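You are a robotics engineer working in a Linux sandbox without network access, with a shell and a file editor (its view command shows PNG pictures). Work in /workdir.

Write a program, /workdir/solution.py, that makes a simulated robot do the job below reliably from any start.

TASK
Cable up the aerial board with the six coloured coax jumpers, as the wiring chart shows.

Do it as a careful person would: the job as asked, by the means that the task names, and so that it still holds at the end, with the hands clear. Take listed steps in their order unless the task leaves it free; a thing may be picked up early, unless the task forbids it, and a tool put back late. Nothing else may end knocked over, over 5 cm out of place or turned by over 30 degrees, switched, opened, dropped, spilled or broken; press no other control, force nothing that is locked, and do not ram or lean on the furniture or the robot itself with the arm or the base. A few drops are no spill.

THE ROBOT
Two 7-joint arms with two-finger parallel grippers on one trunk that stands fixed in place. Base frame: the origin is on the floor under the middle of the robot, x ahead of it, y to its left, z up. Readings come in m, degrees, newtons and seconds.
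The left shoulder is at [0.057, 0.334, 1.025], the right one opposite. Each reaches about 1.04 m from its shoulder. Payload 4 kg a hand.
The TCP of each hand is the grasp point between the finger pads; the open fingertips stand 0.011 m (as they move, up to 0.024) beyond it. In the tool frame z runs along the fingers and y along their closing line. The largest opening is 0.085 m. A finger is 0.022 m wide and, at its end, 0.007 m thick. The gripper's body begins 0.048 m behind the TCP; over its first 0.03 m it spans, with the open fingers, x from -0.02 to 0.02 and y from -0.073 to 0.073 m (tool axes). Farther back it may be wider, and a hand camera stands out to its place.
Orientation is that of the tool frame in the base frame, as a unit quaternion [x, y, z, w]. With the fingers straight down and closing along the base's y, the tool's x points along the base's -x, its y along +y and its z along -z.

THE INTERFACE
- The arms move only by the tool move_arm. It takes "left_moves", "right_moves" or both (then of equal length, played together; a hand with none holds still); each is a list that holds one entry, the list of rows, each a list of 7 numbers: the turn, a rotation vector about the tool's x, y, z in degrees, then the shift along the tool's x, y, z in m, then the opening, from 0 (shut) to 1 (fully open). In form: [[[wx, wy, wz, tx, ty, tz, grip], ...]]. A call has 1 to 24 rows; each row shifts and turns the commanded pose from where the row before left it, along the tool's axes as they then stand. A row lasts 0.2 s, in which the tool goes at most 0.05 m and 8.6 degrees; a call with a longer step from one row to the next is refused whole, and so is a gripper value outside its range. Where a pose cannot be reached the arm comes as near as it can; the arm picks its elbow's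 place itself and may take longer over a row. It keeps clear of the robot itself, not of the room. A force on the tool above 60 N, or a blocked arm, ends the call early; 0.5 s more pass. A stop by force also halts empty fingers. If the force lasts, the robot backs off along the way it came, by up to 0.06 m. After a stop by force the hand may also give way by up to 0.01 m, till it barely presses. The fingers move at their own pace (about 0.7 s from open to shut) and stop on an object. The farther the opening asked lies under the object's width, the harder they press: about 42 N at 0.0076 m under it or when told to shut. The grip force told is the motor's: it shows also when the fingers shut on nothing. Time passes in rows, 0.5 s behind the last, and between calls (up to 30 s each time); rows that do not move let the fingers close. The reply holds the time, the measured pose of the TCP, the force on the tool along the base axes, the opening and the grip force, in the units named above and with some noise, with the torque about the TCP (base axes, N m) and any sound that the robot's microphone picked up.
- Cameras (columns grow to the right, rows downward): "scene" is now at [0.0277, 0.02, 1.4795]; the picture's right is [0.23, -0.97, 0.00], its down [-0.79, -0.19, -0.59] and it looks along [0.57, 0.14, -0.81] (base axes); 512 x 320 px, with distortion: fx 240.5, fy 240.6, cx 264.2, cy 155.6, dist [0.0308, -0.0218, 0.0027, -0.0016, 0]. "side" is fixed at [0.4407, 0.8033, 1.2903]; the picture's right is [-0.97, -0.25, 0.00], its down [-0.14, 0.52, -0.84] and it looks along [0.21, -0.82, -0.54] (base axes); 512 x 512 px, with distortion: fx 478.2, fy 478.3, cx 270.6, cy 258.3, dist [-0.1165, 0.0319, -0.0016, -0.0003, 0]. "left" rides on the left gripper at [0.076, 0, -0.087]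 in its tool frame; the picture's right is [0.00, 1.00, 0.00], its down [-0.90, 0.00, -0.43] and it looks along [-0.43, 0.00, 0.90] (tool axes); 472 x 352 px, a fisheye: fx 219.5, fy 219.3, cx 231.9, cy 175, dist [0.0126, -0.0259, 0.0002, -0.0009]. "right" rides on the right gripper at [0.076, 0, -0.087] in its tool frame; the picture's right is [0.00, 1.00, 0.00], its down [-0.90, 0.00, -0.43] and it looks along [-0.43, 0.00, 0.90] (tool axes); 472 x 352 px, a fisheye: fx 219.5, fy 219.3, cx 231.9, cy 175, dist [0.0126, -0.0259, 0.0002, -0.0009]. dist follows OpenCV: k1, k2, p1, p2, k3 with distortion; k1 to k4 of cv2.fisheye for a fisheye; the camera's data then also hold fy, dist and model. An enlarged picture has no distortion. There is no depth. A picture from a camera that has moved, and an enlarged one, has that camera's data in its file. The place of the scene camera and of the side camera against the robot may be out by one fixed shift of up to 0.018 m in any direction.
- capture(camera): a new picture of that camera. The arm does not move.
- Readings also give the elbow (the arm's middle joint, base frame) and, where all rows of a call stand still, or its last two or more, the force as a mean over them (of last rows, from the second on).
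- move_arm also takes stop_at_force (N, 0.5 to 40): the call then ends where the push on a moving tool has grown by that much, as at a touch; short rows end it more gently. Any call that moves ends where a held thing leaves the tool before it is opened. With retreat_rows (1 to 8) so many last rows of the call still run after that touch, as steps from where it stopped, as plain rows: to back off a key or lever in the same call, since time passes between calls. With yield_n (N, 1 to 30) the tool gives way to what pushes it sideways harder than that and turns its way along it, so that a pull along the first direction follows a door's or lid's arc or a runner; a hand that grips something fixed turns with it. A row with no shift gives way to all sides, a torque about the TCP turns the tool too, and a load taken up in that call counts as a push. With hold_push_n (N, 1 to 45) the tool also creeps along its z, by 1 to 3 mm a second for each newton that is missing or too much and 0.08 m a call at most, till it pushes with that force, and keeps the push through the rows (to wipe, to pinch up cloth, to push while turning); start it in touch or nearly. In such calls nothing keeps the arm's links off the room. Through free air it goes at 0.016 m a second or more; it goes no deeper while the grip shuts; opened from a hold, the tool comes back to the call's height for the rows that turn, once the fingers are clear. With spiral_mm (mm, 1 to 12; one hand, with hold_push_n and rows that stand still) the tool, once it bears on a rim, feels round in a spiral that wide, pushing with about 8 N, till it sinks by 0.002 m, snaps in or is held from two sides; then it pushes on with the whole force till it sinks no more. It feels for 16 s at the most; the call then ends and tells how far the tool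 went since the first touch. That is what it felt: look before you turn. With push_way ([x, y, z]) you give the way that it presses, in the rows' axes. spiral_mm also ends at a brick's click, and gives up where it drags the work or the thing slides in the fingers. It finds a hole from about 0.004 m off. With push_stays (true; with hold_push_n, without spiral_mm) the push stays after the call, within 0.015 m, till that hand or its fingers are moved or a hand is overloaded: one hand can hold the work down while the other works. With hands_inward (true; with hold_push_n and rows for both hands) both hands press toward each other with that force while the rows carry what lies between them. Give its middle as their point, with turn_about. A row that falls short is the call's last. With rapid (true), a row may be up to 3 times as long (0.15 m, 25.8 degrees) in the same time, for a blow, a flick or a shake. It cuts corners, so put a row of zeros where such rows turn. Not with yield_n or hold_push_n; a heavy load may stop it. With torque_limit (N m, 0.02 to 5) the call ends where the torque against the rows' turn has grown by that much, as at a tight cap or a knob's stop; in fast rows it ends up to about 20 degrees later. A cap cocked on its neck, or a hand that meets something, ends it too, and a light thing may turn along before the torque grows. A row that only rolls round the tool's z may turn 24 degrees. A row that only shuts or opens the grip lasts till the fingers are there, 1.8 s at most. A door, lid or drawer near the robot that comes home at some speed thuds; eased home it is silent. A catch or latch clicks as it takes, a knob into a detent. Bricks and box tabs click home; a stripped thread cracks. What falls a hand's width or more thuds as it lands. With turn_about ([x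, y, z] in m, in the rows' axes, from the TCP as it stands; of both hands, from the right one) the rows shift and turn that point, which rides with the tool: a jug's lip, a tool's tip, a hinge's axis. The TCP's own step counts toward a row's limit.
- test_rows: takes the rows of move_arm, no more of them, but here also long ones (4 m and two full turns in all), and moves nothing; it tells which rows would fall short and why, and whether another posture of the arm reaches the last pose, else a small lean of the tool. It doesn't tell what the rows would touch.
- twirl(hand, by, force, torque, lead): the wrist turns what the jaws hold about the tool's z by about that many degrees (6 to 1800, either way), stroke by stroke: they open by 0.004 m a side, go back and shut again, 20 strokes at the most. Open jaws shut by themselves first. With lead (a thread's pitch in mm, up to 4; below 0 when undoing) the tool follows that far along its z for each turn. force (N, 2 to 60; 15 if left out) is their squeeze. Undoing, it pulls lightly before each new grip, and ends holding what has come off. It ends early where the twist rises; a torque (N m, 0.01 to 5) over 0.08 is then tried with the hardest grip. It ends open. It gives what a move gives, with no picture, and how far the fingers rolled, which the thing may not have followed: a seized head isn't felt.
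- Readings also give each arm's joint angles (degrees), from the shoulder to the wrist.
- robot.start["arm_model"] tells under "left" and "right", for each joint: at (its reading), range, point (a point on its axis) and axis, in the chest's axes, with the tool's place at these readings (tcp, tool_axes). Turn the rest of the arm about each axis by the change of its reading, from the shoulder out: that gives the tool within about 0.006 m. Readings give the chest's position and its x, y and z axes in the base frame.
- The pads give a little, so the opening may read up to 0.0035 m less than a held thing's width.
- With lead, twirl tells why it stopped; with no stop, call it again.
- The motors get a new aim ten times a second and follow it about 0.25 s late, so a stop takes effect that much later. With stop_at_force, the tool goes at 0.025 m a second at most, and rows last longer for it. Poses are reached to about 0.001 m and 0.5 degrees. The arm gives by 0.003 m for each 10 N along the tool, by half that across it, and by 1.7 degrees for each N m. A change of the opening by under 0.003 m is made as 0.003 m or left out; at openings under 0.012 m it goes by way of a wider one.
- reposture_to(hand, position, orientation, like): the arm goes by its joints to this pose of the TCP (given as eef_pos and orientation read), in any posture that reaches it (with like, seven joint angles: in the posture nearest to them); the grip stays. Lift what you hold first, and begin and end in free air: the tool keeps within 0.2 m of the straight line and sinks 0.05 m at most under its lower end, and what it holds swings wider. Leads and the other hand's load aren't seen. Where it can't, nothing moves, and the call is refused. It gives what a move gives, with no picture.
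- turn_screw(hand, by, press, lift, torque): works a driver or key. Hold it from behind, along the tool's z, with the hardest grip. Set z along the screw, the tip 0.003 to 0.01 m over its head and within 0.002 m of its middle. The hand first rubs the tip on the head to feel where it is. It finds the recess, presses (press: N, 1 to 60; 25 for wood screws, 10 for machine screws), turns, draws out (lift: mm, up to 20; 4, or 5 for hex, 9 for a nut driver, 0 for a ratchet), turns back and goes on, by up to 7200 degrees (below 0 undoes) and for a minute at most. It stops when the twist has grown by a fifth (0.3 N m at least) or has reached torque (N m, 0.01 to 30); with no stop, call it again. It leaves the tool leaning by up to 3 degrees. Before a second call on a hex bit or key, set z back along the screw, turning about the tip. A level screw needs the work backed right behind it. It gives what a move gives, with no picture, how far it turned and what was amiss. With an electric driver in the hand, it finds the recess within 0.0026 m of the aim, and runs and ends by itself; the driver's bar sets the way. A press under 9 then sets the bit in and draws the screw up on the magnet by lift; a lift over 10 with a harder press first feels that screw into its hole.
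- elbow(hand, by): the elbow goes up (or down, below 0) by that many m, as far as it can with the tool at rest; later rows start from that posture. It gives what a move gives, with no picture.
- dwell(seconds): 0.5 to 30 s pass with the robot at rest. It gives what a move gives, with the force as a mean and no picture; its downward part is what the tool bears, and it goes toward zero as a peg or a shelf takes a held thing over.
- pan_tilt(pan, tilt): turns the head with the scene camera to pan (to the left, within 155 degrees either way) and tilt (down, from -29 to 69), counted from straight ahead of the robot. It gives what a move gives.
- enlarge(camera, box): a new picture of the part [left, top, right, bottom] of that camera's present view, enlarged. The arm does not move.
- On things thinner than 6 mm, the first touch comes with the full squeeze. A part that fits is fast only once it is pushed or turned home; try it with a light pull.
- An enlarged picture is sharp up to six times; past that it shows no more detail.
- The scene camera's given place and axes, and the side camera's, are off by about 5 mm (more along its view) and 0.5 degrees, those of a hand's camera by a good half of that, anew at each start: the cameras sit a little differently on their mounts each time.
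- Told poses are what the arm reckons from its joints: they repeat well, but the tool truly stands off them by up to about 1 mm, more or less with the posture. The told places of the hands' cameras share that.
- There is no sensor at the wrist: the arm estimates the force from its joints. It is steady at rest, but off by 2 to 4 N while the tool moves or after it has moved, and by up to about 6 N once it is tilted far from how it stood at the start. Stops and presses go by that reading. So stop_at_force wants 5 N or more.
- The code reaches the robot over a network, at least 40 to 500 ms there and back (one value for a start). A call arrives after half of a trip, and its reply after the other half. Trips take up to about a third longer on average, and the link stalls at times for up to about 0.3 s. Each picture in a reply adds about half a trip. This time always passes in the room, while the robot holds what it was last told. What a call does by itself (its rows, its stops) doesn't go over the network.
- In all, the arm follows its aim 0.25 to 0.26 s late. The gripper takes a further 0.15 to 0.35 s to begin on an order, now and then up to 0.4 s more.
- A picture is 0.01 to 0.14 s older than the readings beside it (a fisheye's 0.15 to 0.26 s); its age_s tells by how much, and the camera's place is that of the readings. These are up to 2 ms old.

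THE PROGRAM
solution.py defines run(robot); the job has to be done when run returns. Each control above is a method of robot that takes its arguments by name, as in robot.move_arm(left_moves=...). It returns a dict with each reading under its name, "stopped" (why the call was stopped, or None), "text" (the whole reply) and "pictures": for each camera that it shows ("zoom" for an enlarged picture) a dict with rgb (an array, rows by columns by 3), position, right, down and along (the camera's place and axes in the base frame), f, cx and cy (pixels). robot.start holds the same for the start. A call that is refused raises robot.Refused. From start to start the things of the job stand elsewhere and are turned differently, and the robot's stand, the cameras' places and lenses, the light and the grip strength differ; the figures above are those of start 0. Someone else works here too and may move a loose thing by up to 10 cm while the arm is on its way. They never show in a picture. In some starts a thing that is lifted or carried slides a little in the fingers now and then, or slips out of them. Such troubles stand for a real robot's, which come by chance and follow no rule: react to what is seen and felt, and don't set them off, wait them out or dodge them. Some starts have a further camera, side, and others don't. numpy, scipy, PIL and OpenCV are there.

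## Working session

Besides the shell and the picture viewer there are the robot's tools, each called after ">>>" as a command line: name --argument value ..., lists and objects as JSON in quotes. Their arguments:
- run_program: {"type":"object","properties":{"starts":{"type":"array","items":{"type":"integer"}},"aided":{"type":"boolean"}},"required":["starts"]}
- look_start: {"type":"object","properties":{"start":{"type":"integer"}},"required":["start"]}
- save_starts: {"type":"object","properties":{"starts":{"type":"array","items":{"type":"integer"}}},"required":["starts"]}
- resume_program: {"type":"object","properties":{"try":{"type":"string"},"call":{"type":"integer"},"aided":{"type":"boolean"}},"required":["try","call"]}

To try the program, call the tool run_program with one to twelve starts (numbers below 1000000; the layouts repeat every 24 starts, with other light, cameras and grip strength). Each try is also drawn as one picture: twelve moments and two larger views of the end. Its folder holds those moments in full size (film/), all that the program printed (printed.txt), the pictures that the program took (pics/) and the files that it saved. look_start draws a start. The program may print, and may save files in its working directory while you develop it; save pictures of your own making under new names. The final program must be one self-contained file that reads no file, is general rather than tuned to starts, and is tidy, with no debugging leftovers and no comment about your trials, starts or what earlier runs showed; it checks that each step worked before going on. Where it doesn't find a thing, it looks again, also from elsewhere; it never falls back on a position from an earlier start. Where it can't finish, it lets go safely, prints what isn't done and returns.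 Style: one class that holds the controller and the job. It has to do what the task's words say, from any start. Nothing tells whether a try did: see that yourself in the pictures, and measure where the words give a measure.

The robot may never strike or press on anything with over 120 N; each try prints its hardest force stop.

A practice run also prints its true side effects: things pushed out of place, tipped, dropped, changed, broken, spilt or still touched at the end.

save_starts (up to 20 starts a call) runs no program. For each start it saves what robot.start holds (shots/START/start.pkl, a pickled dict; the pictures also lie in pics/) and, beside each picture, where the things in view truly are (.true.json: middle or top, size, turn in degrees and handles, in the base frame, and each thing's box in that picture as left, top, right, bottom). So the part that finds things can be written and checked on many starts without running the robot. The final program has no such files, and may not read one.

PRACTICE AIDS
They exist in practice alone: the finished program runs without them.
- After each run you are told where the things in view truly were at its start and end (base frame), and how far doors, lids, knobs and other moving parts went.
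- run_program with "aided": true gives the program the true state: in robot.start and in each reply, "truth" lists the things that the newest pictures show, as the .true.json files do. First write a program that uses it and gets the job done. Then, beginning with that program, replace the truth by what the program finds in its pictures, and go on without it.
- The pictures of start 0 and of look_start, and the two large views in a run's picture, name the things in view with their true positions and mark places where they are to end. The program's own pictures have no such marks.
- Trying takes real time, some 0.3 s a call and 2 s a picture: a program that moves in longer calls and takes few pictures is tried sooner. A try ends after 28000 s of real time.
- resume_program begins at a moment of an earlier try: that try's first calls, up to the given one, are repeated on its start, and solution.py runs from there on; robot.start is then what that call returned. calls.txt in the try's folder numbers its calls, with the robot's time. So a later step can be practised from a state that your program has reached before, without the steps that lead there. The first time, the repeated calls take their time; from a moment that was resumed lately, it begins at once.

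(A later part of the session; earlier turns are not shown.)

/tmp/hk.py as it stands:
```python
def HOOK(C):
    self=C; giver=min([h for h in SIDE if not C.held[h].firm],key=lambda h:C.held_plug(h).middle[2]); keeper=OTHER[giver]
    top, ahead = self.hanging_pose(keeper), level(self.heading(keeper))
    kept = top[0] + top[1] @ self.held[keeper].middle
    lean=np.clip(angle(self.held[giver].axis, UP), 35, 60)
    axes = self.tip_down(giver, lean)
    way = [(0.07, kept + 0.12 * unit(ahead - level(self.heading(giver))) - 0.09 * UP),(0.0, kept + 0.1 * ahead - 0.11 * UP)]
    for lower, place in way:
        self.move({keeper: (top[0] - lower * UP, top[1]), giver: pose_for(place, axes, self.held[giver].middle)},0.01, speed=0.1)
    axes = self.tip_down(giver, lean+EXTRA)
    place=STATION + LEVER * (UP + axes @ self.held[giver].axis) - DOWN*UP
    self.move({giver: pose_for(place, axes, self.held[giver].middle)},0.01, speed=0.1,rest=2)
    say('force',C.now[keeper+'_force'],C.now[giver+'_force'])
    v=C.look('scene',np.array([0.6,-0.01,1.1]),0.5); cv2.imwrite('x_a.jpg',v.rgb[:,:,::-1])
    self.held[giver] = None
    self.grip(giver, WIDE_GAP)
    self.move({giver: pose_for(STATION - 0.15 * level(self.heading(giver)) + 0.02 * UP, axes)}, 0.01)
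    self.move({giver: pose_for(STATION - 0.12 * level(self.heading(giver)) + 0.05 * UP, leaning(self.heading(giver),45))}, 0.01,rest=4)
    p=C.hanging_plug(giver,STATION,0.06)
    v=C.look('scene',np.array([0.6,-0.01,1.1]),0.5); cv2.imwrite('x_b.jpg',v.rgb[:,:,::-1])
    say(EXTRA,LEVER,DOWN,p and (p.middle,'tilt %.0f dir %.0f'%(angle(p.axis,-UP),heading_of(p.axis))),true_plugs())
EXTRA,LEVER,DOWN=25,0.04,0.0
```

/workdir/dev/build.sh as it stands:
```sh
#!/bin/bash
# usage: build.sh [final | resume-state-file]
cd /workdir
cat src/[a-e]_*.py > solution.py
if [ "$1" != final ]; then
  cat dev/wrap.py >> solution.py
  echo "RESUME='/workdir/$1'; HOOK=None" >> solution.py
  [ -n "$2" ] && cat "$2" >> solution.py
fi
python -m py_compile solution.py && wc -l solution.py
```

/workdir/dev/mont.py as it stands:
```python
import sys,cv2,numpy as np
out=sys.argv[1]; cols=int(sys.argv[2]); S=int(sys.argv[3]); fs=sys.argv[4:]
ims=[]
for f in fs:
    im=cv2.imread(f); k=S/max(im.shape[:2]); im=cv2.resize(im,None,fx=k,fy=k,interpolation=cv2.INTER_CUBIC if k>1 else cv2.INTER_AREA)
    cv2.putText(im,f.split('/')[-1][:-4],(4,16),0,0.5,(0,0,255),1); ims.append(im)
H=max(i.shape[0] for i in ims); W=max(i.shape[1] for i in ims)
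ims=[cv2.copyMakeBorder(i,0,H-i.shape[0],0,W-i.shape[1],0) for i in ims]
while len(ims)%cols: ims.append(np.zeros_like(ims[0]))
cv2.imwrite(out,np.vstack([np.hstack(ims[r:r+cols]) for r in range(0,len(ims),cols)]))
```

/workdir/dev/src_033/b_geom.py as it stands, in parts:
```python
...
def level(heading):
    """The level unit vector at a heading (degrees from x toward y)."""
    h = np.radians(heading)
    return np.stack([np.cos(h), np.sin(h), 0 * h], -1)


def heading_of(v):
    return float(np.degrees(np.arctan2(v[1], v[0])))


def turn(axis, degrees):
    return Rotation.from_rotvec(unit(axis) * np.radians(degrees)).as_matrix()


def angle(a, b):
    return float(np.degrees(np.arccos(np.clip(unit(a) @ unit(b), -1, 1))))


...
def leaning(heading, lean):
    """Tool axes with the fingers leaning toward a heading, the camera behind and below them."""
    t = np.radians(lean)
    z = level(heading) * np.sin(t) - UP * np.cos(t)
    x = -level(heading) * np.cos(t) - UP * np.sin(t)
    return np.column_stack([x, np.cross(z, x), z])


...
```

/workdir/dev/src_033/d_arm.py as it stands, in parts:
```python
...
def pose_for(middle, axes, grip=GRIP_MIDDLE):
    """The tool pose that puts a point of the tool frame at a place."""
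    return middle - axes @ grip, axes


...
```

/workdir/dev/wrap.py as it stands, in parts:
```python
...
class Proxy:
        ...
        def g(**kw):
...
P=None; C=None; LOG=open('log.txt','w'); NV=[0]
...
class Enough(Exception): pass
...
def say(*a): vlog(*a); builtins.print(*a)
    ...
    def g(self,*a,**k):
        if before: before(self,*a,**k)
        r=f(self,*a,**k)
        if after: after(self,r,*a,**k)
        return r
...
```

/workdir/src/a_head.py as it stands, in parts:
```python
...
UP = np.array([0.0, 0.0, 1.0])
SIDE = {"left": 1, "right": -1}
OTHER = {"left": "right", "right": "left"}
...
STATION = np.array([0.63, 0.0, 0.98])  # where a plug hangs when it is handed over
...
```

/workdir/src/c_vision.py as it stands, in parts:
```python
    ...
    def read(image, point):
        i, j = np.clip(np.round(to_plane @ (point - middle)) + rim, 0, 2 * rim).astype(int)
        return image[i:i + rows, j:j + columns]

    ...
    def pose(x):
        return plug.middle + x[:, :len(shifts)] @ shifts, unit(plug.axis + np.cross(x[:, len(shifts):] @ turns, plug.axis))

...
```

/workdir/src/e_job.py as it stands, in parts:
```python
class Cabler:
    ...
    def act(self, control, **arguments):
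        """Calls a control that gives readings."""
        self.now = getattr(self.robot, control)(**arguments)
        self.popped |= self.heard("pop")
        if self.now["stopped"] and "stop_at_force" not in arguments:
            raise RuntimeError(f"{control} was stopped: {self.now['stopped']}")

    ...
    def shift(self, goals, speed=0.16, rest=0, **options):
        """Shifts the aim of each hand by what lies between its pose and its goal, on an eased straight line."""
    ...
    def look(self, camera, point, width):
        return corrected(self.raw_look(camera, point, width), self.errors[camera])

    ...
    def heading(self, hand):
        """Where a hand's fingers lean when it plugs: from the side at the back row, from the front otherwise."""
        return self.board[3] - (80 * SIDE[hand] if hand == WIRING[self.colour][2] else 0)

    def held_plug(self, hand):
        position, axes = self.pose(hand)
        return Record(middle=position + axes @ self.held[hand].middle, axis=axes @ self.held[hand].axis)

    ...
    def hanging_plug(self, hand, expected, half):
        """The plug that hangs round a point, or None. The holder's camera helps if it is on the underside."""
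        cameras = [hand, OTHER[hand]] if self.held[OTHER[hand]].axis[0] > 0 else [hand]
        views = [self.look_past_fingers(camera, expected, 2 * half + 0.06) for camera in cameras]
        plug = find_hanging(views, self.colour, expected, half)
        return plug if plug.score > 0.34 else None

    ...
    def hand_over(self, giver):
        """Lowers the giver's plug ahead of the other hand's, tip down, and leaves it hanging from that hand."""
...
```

>>> resume_program --try "035_start16" --call 335 --aided true

```text
start 16: the program ran to its end; ended at 611 s after 10 calls; force stops 0; side effects: blue jumper a is still touched; picture: runs/037_start16/film.png
truly, at the start (base frame, m): black coax jumper middle [0.548, 0.276, 0.743]; black coax plug middle [0.637, 0.275, 0.747], turned -83.0 degrees; black coax plug middle [0.623, 0.229, 0.747], turned 71.0 degrees; white coax jumper middle [0.819, -0.064, 0.745]; white coax plug middle [0.86, -0.143, 0.747], turned 17.0 degrees; white coax plug middle [0.805, -0.153, 0.747], turned 7.0 degrees; yellow coax jumper middle [0.823, 0.321, 0.743]; yellow coax plug middle [0.751, 0.271, 0.747], turned -70.0 degrees; yellow coax plug middle [0.733, 0.316, 0.747], turned -85.0 degrees; red coax jumper middle [0.594, -0.29, 0.743]; red coax plug middle [0.676, -0.255, 0.747], turned -81.0 degrees; red coax plug middle [0.682, -0.303, 0.747], turned -81.0 degrees; blue coax jumper middle [0.824, -0.025, 0.745]; blue coax plug middle [0.835, 0.065, 0.747], turned 166.0 degrees; blue coax plug middle [0.88, 0.043, 0.747], turned 158.0 degrees; green coax jumper middle [0.884, -0.281, 0.743]
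truly, at the end (base frame, m): black coax jumper middle [0.663, 0.166, 0.882]; black coax plug middle [0.699, 0.144, 0.803], turned 133.0 degrees; black coax plug middle [0.62, 0.145, 0.803], turned 138.0 degrees; white coax jumper middle [0.656, 0.078, 0.887]; white coax plug middle [0.62, 0.093, 0.803], turned -126.0 degrees; white coax plug middle [0.699, 0.072, 0.803], turned -114.0 degrees; yellow coax jumper middle [0.658, 0.042, 0.873]; yellow coax plug middle [0.619, 0.011, 0.803], turned -138.0 degrees; yellow coax plug middle [0.699, 0.013, 0.803], turned -135.0 degrees; red coax jumper middle [0.594, -0.29, 0.743]; red coax plug middle [0.676, -0.255, 0.747], turned -81.0 degrees; red coax plug middle [0.682, -0.303, 0.747], turned -81.0 degrees; blue coax jumper middle [0.614, -0.023, 1.126]; blue coax plug middle [0.56, 0.0, 1.157], turned -89.0 degrees; blue coax plug middle [0.607, -0.019, 0.999], turned -151.0 degrees; green coax jumper middle [0.884, -0.281, 0.743]
force [0.1, 0.0, 0.5] [-0.8, -2.1, 1.2]
25 0.04 0.0 (array([ 0.6069, -0.0179,  1.    ]), 'tilt 29 dir -117') [(array([0.56 , 0.   , 1.157]), 13), (array([ 0.607, -0.019,  0.999]), 29)]
end: calls 345 clock 608.5 seated 6
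```

```bash
cd /workdir && python dev/mont.py /tmp/m.jpg 2 760 runs/037_start16/x_a.jpg runs/037_start16/x_b.jpg $(ls runs/035_start16/o_030*lying* | tail -3 | head -2); ls runs/035_start16/o_030*lying*
```

```text
ls: cannot access 'runs/035_start16/o_030*lying*': No such file or directory
ls: cannot access 'runs/035_start16/o_030*lying*': No such file or directory
```

View /tmp/m.jpg

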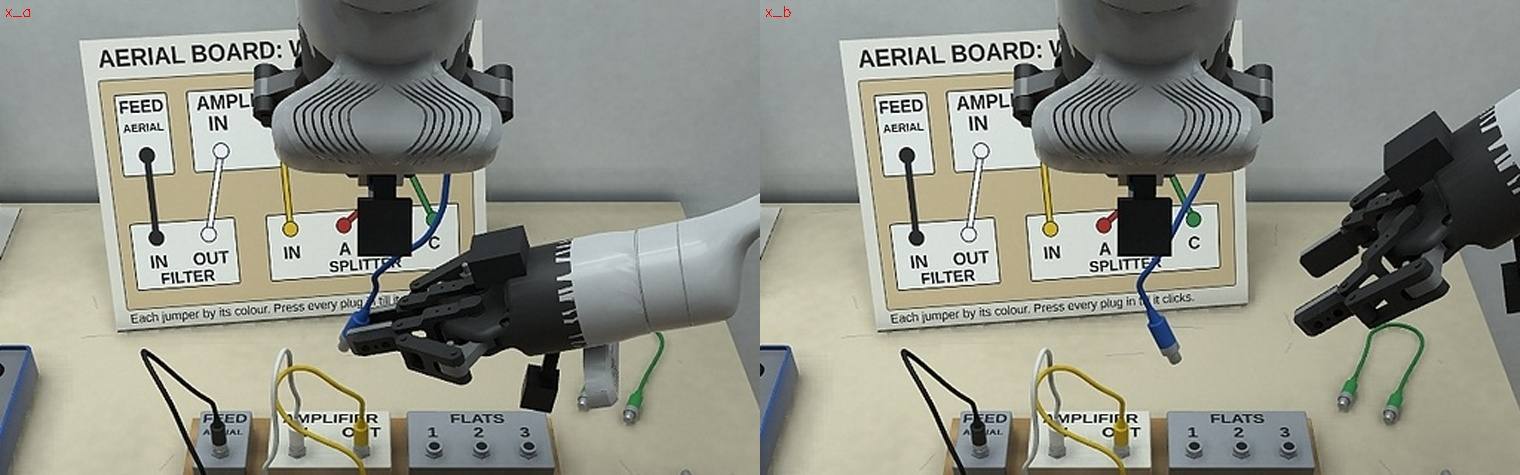

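```bash
cd /workdir && python - <<'E'
s=open('dev/hk_kink.py').read()
s=s.replace(" - DOWN*UP\n","\n").replace("    say('force'","    p_,a_=C.pose(giver); C.shift({giver:(p_-DOWN*UP,a_)},rest=2,stop_at_force=6); say(C.now['stopped'],C.held_plug(giver).middle)\n    say('force'")
open('dev/hk_kink.py','w').write(s)
E
(cat dev/hk_kink.py; echo "EXTRA,LEVER,DOWN=0,0.1,0.028") > /tmp/hk.py; dev/build.sh runs/035_start16/s_0335.pkl /tmp/hk.py
```

```text
1569 solution.py
```

>>> resume_program --try "035_start16" --call 335 --aided true

```text
start 16: the program ran to its end; ended at 612 s after 11 calls; force stops 0; side effects: blue jumper a is still touched; picture: runs/038_start16/film.png
truly, at the start (base frame, m): black coax jumper middle [0.548, 0.276, 0.743]; black coax plug middle [0.637, 0.275, 0.747], turned -83.0 degrees; black coax plug middle [0.623, 0.229, 0.747], turned 71.0 degrees; white coax jumper middle [0.819, -0.064, 0.745]; white coax plug middle [0.86, -0.143, 0.747], turned 17.0 degrees; white coax plug middle [0.805, -0.153, 0.747], turned 7.0 degrees; yellow coax jumper middle [0.823, 0.321, 0.743]; yellow coax plug middle [0.751, 0.271, 0.747], turned -70.0 degrees; yellow coax plug middle [0.733, 0.316, 0.747], turned -85.0 degrees; red coax jumper middle [0.594, -0.29, 0.743]; red coax plug middle [0.676, -0.255, 0.747], turned -81.0 degrees; red coax plug middle [0.682, -0.303, 0.747], turned -81.0 degrees; blue coax jumper middle [0.824, -0.025, 0.745]; blue coax plug middle [0.835, 0.065, 0.747], turned 166.0 degrees; blue coax plug middle [0.88, 0.043, 0.747], turned 158.0 degrees; green coax jumper middle [0.884, -0.281, 0.743]
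truly, at the end (base frame, m): black coax jumper middle [0.663, 0.166, 0.882]; black coax plug middle [0.699, 0.144, 0.803], turned 133.0 degrees; black coax plug middle [0.62, 0.145, 0.803], turned 138.0 degrees; white coax jumper middle [0.656, 0.078, 0.887]; white coax plug middle [0.62, 0.093, 0.803], turned -126.0 degrees; white coax plug middle [0.699, 0.072, 0.803], turned -114.0 degrees; yellow coax jumper middle [0.658, 0.042, 0.873]; yellow coax plug middle [0.619, 0.011, 0.803], turned -138.0 degrees; yellow coax plug middle [0.699, 0.013, 0.803], turned -135.0 degrees; red coax jumper middle [0.594, -0.29, 0.743]; red coax plug middle [0.676, -0.255, 0.747], turned -81.0 degrees; red coax plug middle [0.682, -0.303, 0.747], turned -81.0 degrees; blue coax jumper middle [0.61, -0.022, 1.115]; blue coax plug middle [0.56, 0.001, 1.156], turned -90.0 degrees; blue coax plug middle [0.607, -0.015, 0.983], turned -169.0 degrees; green coax jumper middle [0.884, -0.281, 0.743]
None [0.6304 0.0005 0.9526]
force [-0.6, 0.3, 0.6] [-0.7, -0.3, 1.5]
0 0.1 0.028 (array([ 0.6067, -0.0135,  0.9837]), 'tilt 27 dir -130') [(array([0.56 , 0.001, 1.156]), 13), (array([ 0.607, -0.015,  0.983]), 26)]
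end: calls 346 clock 609.7 seated 6
```

```bash
cd /workdir && python dev/mont.py /tmp/m.jpg 2 640 runs/038_start16/x_a.jpg runs/038_start16/x_b.jpg
```

```text
(no output)
```

View /tmp/m.jpg

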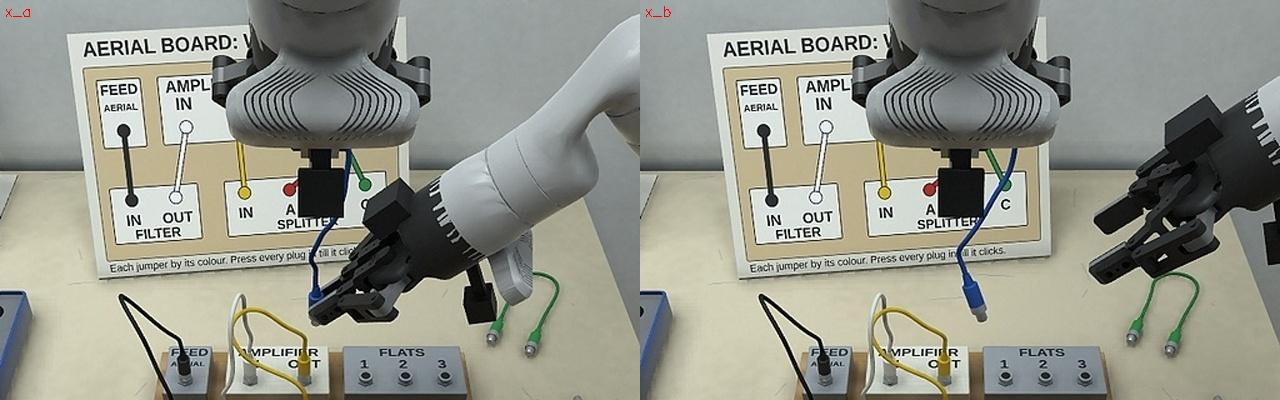

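```bash
cd /workdir && cat > dev/hk_film.py <<'E'
def HOOK(C):
    self=C; giver=min([h for h in SIDE if not C.held[h].firm],key=lambda h:C.held_plug(h).middle[2]); keeper=OTHER[giver]
    N=[0]
    def shot():
        r=P.enlarge(camera='side',box=BOX); cv2.imwrite('x_%02d_s.jpg'%N[0],r['pictures']['zoom']['rgb'][:,:,::-1])
        v=C.look('scene',np.array([0.62,-0.03,1.1]),0.5); cv2.imwrite('y_%02d_c.jpg'%N[0],v.rgb[:,:,::-1]); N[0]+=1
    mv=C.move
    def move(goals,*a,**k):
        if len(goals)==2:
            half={h:((C.pose(h)[0]+g[0])/2,Rotation.from_rotvec(Rotation.from_matrix(g[1]@C.pose(h)[1].T).as_rotvec()/2).as_matrix()@C.pose(h)[1]) for h,g in goals.items()}
            mv(half,*a,**k); shot()
        mv(goals,*a,**k); shot()
    C.move=move; shot(); C.hand_over(giver)
BOX=[130,10,330,210]
E
dev/build.sh runs/035_start16/s_0335.pkl dev/hk_film.py
```

```text
1560 solution.py
```

>>> resume_program --try "035_start16" --call 335

```text
start 16: the program ran to its end; ended at 613 s after 24 calls; force stops 0; side effects: blue jumper a is still touched; picture: runs/039_start16/film.png
truly, at the start (base frame, m): black coax jumper middle [0.548, 0.276, 0.743]; black coax plug middle [0.637, 0.275, 0.747], turned -83.0 degrees; black coax plug middle [0.623, 0.229, 0.747], turned 71.0 degrees; white coax jumper middle [0.819, -0.064, 0.745]; white coax plug middle [0.86, -0.143, 0.747], turned 17.0 degrees; white coax plug middle [0.805, -0.153, 0.747], turned 7.0 degrees; yellow coax jumper middle [0.823, 0.321, 0.743]; yellow coax plug middle [0.751, 0.271, 0.747], turned -70.0 degrees; yellow coax plug middle [0.733, 0.316, 0.747], turned -85.0 degrees; red coax jumper middle [0.594, -0.29, 0.743]; red coax plug middle [0.676, -0.255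, 0.747], turned -81.0 degrees; red coax plug middle [0.682, -0.303, 0.747], turned -81.0 degrees; blue coax jumper middle [0.824, -0.025, 0.745]; blue coax plug middle [0.835, 0.065, 0.747], turned 166.0 degrees; blue coax plug middle [0.88, 0.043, 0.747], turned 158.0 degrees; green coax jumper middle [0.884, -0.281, 0.743]
truly, at the end (base frame, m): black coax jumper middle [0.663, 0.166, 0.882]; black coax plug middle [0.699, 0.144, 0.803], turned 133.0 degrees; black coax plug middle [0.62, 0.145, 0.803], turned 138.0 degrees; white coax jumper middle [0.656, 0.078, 0.887]; white coax plug middle [0.62, 0.093, 0.803], turned -126.0 degrees; white coax plug middle [0.699, 0.072, 0.803], turned -114.0 degrees; yellow coax jumper middle [0.658, 0.042, 0.873]; yellow coax plug middle [0.619, 0.011, 0.803], turned -138.0 degrees; yellow coax plug middle [0.699, 0.013, 0.803], turned -135.0 degrees; red coax jumper middle [0.594, -0.29, 0.743]; red coax plug middle [0.676, -0.255, 0.747], turned -81.0 degrees; red coax plug middle [0.682, -0.303, 0.747], turned -81.0 degrees; blue coax jumper middle [0.612, -0.02, 1.123]; blue coax plug middle [0.559, 0.0, 1.156], turned -89.0 degrees; blue coax plug middle [0.604, -0.012, 0.995], turned -151.0 degrees; green coax jumper middle [0.884, -0.281, 0.743]
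end: calls 359 clock 612.3 seated 6
```

```bash
cd /workdir && python dev/mont.py /tmp/m.jpg 4 480 runs/039_start16/y_*; python dev/mont.py /tmp/m2.jpg 4 400 runs/039_start16/x_*
```

```text
(no output)
```

View /tmp/m.jpg

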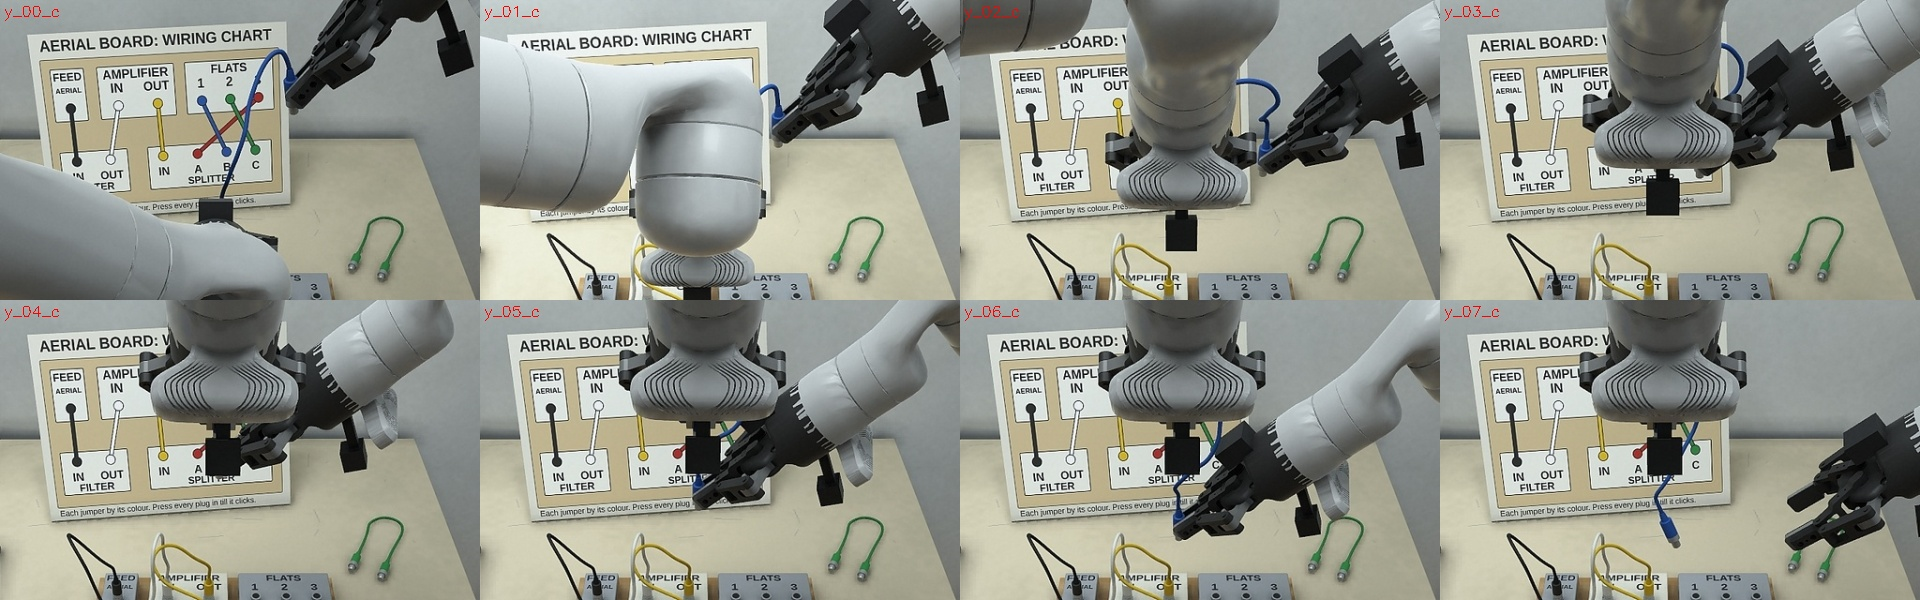

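View /tmp/m2.jpg

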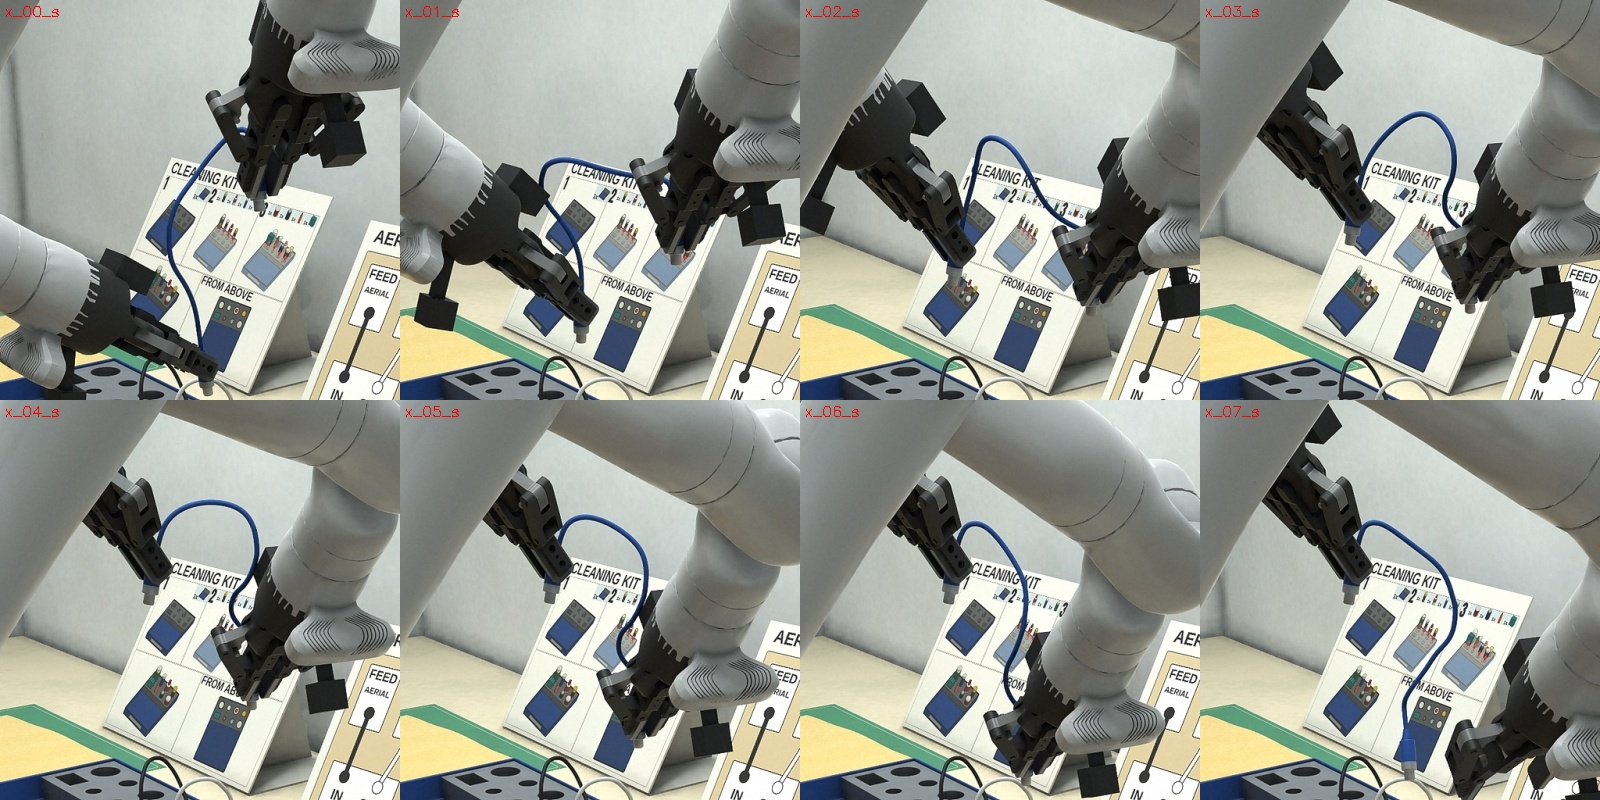

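```bash
cd /workdir && cat > /tmp/hk.py <<'E'
def HOOK(C):
    self=C; hand='right'; holder='left'
    C.move({hand: pose_for(STATION - 0.13 * level(self.heading(hand)) + 0.05 * UP, leaning(self.heading(hand),45))}, 0.01,rest=4)
    def meas(tag):
        C.act('dwell',seconds=1)
        p=C.hanging_plug(hand,STATION,0.06); say(tag,'holder %.0f'%heading_of(C.pose(holder)[1][:,2]),p and (p.middle,'tilt %.0f dir %.0f'%(angle(p.axis,-UP),heading_of(p.axis)))); return p
    def yaw(p,deg,n):
        rows=[]; pos,ax=C.pose(holder); 
        w=ax.T@UP*deg/n; t=ax.T@(turn(UP,deg/n)@(pos-p.middle)-(pos-p.middle))
        rows=[[*w,*t,0.0]]*n
        for k in range(0,n,24): C.act('move_arm',left_moves=[[list(map(float,r)) for r in rows[k:k+24]]])
    p=meas('start')
    for deg,n in ((-28,48),(28,48),(28,48),(-28,12),(-28,12),(56,24),(-56,8)):
        yaw(p,deg,n); p=meas(f'{deg} in {n}') or p
E
dev/build.sh runs/035_start16/s_0340.pkl /tmp/hk.py
```

```text
1560 solution.py
```

>>> resume_program --try "035_start16" --call 340

```text
start 16: the program ran to its end; ended at 682 s after 35 calls; force stops 0; side effects: blue jumper a is still touched; picture: runs/040_start16/film.png
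truly, at the start (base frame, m): black coax jumper middle [0.548, 0.276, 0.743]; black coax plug middle [0.637, 0.275, 0.747], turned -83.0 degrees; black coax plug middle [0.623, 0.229, 0.747], turned 71.0 degrees; white coax jumper middle [0.819, -0.064, 0.745]; white coax plug middle [0.86, -0.143, 0.747], turned 17.0 degrees; white coax plug middle [0.805, -0.153, 0.747], turned 7.0 degrees; yellow coax jumper middle [0.823, 0.321, 0.743]; yellow coax plug middle [0.751, 0.271, 0.747], turned -70.0 degrees; yellow coax plug middle [0.733, 0.316, 0.747], turned -85.0 degrees; red coax jumper middle [0.594, -0.29, 0.743]; red coax plug middle [0.676, -0.255, 0.747], turned -81.0 degrees; red coax plug middle [0.682, -0.303, 0.747], turned -81.0 degrees; blue coax jumper middle [0.824, -0.025, 0.745]; blue coax plug middle [0.835, 0.065, 0.747], turned 166.0 degrees; blue coax plug middle [0.88, 0.043, 0.747], turned 158.0 degrees; green coax jumper middle [0.884, -0.281, 0.743]
truly, at the end (base frame, m): black coax jumper middle [0.663, 0.166, 0.882]; black coax plug middle [0.699, 0.144, 0.803], turned 133.0 degrees; black coax plug middle [0.62, 0.145, 0.803], turned 138.0 degrees; white coax jumper middle [0.656, 0.078, 0.887]; white coax plug middle [0.62, 0.093, 0.803], turned -126.0 degrees; white coax plug middle [0.699, 0.072, 0.803], turned -114.0 degrees; yellow coax jumper middle [0.658, 0.042, 0.873]; yellow coax plug middle [0.619, 0.011, 0.803], turned -138.0 degrees; yellow coax plug middle [0.699, 0.013, 0.803], turned -135.0 degrees; red coax jumper middle [0.594, -0.29, 0.743]; red coax plug middle [0.676, -0.255, 0.747], turned -81.0 degrees; red coax plug middle [0.682, -0.303, 0.747], turned -81.0 degrees; blue coax jumper middle [0.61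, -0.017, 1.124]; blue coax plug middle [0.57, 0.023, 1.157], turned -117.0 degrees; blue coax plug middle [0.604, -0.012, 0.995], turned -152.0 degrees; green coax jumper middle [0.884, -0.281, 0.743]
start holder -1 (array([ 0.604 , -0.011 ,  0.9962]), 'tilt 27 dir -120')
-28 in 48 holder -28 (array([ 0.6041, -0.0112,  0.9964]), 'tilt 26 dir -119')
28 in 48 holder -1 (array([ 0.604 , -0.0109,  0.9963]), 'tilt 27 dir -119')
28 in 48 holder 27 (array([ 0.604 , -0.0108,  0.9962]), 'tilt 27 dir -120')
-28 in 12 holder -1 (array([ 0.6041, -0.0109,  0.9963]), 'tilt 27 dir -119')
-28 in 12 holder -29 (array([ 0.604 , -0.0112,  0.9964]), 'tilt 27 dir -119')
56 in 24 holder 27 (array([ 0.6041, -0.011 ,  0.9963]), 'tilt 27 dir -120')
-56 in 8 holder -29 (array([ 0.604 , -0.0111,  0.9964]), 'tilt 27 dir -119')
end: calls 375 clock 681.2 seated 6
```

```bash
cd /workdir; wc -l src/*.py; cat src/a_head.py src/b_geom.py
```

```text
   65 src/a_head.py
   45 src/b_geom.py
  348 src/c_vision.py
  167 src/d_arm.py
  791 src/e_job.py
 1416 total
"""Cables up the aerial board with the six coloured coax jumpers.

A jumper is picked off the table by one plug and passed from hand to hand in the air, until each
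hand holds one plug upright in a firm grip. Then the plugs are pressed into their sockets.
"""
import itertools
from types import SimpleNamespace as Record

import cv2
import numpy as np
from scipy.optimize import least_squares
from scipy.spatial.transform import Rotation

MM = 0.001
UP = np.array([0.0, 0.0, 1.0])
SIDE = {"left": 1, "right": -1}
OTHER = {"left": "right", "right": "left"}

TABLE_Z = 0.740
SOCKET_HEIGHT = 0.0507
# Socket mouths in the board's frame (mm; x to the back, y to the left).
SOCKETS = {
    "FEED AERIAL": (79, 134), "AMPLIFIER IN": (79, 62), "AMPLIFIER OUT": (79, 2),
    "FLATS 1": (79, -66), "FLATS 2": (79, -110), "FLATS 3": (79, -154),
    "FILTER IN": (0, 134), "FILTER OUT": (0, 82), "SPLITTER IN": (0, 0),
    "SPLITTER A": (0, -54), "SPLITTER B": (0, -100), "SPLITTER C": (0, -146),
}
# The wiring chart: back socket, front socket, and the hand that plugs the back one. The order runs
# from left to right, so that this hand always has a free side to lean over.
WIRING = {
    "black": ("FEED AERIAL", "FILTER IN", "left"),
    "white": ("AMPLIFIER IN", "FILTER OUT", "right"),
    "yellow": ("AMPLIFIER OUT", "SPLITTER IN", "right"),
    "blue": ("FLATS 1", "SPLITTER B", "right"),
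    "green": ("FLATS 2", "SPLITTER C", "right"),
    "red": ("FLATS 3", "SPLITTER A", "right"),
}

# A plug along its axis, from its middle toward the tip (mm).
PIN_END, COLLAR_END, BODY_END, BODY_START, SLEEVE_START = 22.0, 13.0, 6.5, -13.2, -23.3
PIN_R, BODY_R, SLEEVE_R, SLEEVE_END_R = 4.6, 6.88, 4.3, 2.9
PLUG_WIDTH, CABLE_WIDTH = 2 * BODY_R * MM, 0.005
ARC_POINTS = 36  # so many points of a plug's outline lie on its cross edges
SEATED = 12.3 * MM  # a seated plug's middle stands so far over the socket's mouth
# How far the aim is lowered in each stage of a press, and how near its seat the plug must then be for the next.
PRESS_STAGES = ((0.0125, 0.009), (0.005, 0.0077), (0.011, 0.006), (0.004, 0.005), (0.004, 0.0))
# Between the fingers, a plug seems so much nearer to the camera, and to point so many degrees more toward it.
HELD_DEPTH, HELD_SLANT = 1.5 * MM, 4.5
SHADED = {"white": "grey"}  # how a colour looks on a plug that stands upright
LEAST_FIT = {"white": 0.39, "black": 0.36, "blue": 0.25, "green": 0.25, "red": 0.25, "yellow": 0.25}

UPPER_ARM, FOREARM, HAND = 0.4208, 0.3144, 0.3095
FULL_GAP = 0.085
WIDE_GAP = 0.06
NARROW_GAP = 0.03
PAD_END = 0.0245  # the fingertips stand so far beyond the TCP when they are shut on a plug
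# The grip for plugging, in the tool frame: the plug lies across the pads' corner at 45 degrees.
GRIP_MIDDLE = np.array([0.0045, 0.0, 0.02])
GRIP_AXIS = np.array([1.0, 0.0, 1.0]) / np.sqrt(2)
HALF_TURN = np.diag([-1.0, -1.0, 1.0])  # rolls the tool so that its camera changes sides

GENTLE = 7.0  # a pull of so many newtons neither draws a plug nor shifts the board
STATION = np.array([0.63, 0.0, 0.98])  # where a plug hangs when it is handed over
ALOFT_Z = 1.0  # an empty hand clears everything on the board at this height
CARRY_Z = 1.18  # and a hanging jumper at this one


# ---------------------------------------------------------------- geometry

def unit(v):
    v = np.asarray(v, float)
    return v / (np.linalg.norm(v, axis=-1, keepdims=True) + 1e-12)


def level(heading):
    """The level unit vector at a heading (degrees from x toward y)."""
    h = np.radians(heading)
    return np.stack([np.cos(h), np.sin(h), 0 * h], -1)


def heading_of(v):
    return float(np.degrees(np.arctan2(v[1], v[0])))


def turn(axis, degrees):
    return Rotation.from_rotvec(unit(axis) * np.radians(degrees)).as_matrix()


def angle(a, b):
    return float(np.degrees(np.arccos(np.clip(unit(a) @ unit(b), -1, 1))))


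def across(v):
    """Two unit vectors square to v and to each other."""
    a = unit(np.cross(v, UP if abs(unit(v)[2]) < 0.9 else [1.0, 0, 0]))
    return a, np.cross(unit(v), a)


def leaning(heading, lean):
    """Tool axes with the fingers leaning toward a heading, the camera behind and below them."""
    t = np.radians(lean)
    z = level(heading) * np.sin(t) - UP * np.cos(t)
    x = -level(heading) * np.cos(t) - UP * np.sin(t)
    return np.column_stack([x, np.cross(z, x), z])


def socket_places(board):
    """The twelve mouths for a board at (x, y, z, heading)."""
    flat = np.column_stack([list(SOCKETS.values()), np.zeros(len(SOCKETS))]) * MM
    return board[:3] + flat @ turn(UP, board[3]).T
```

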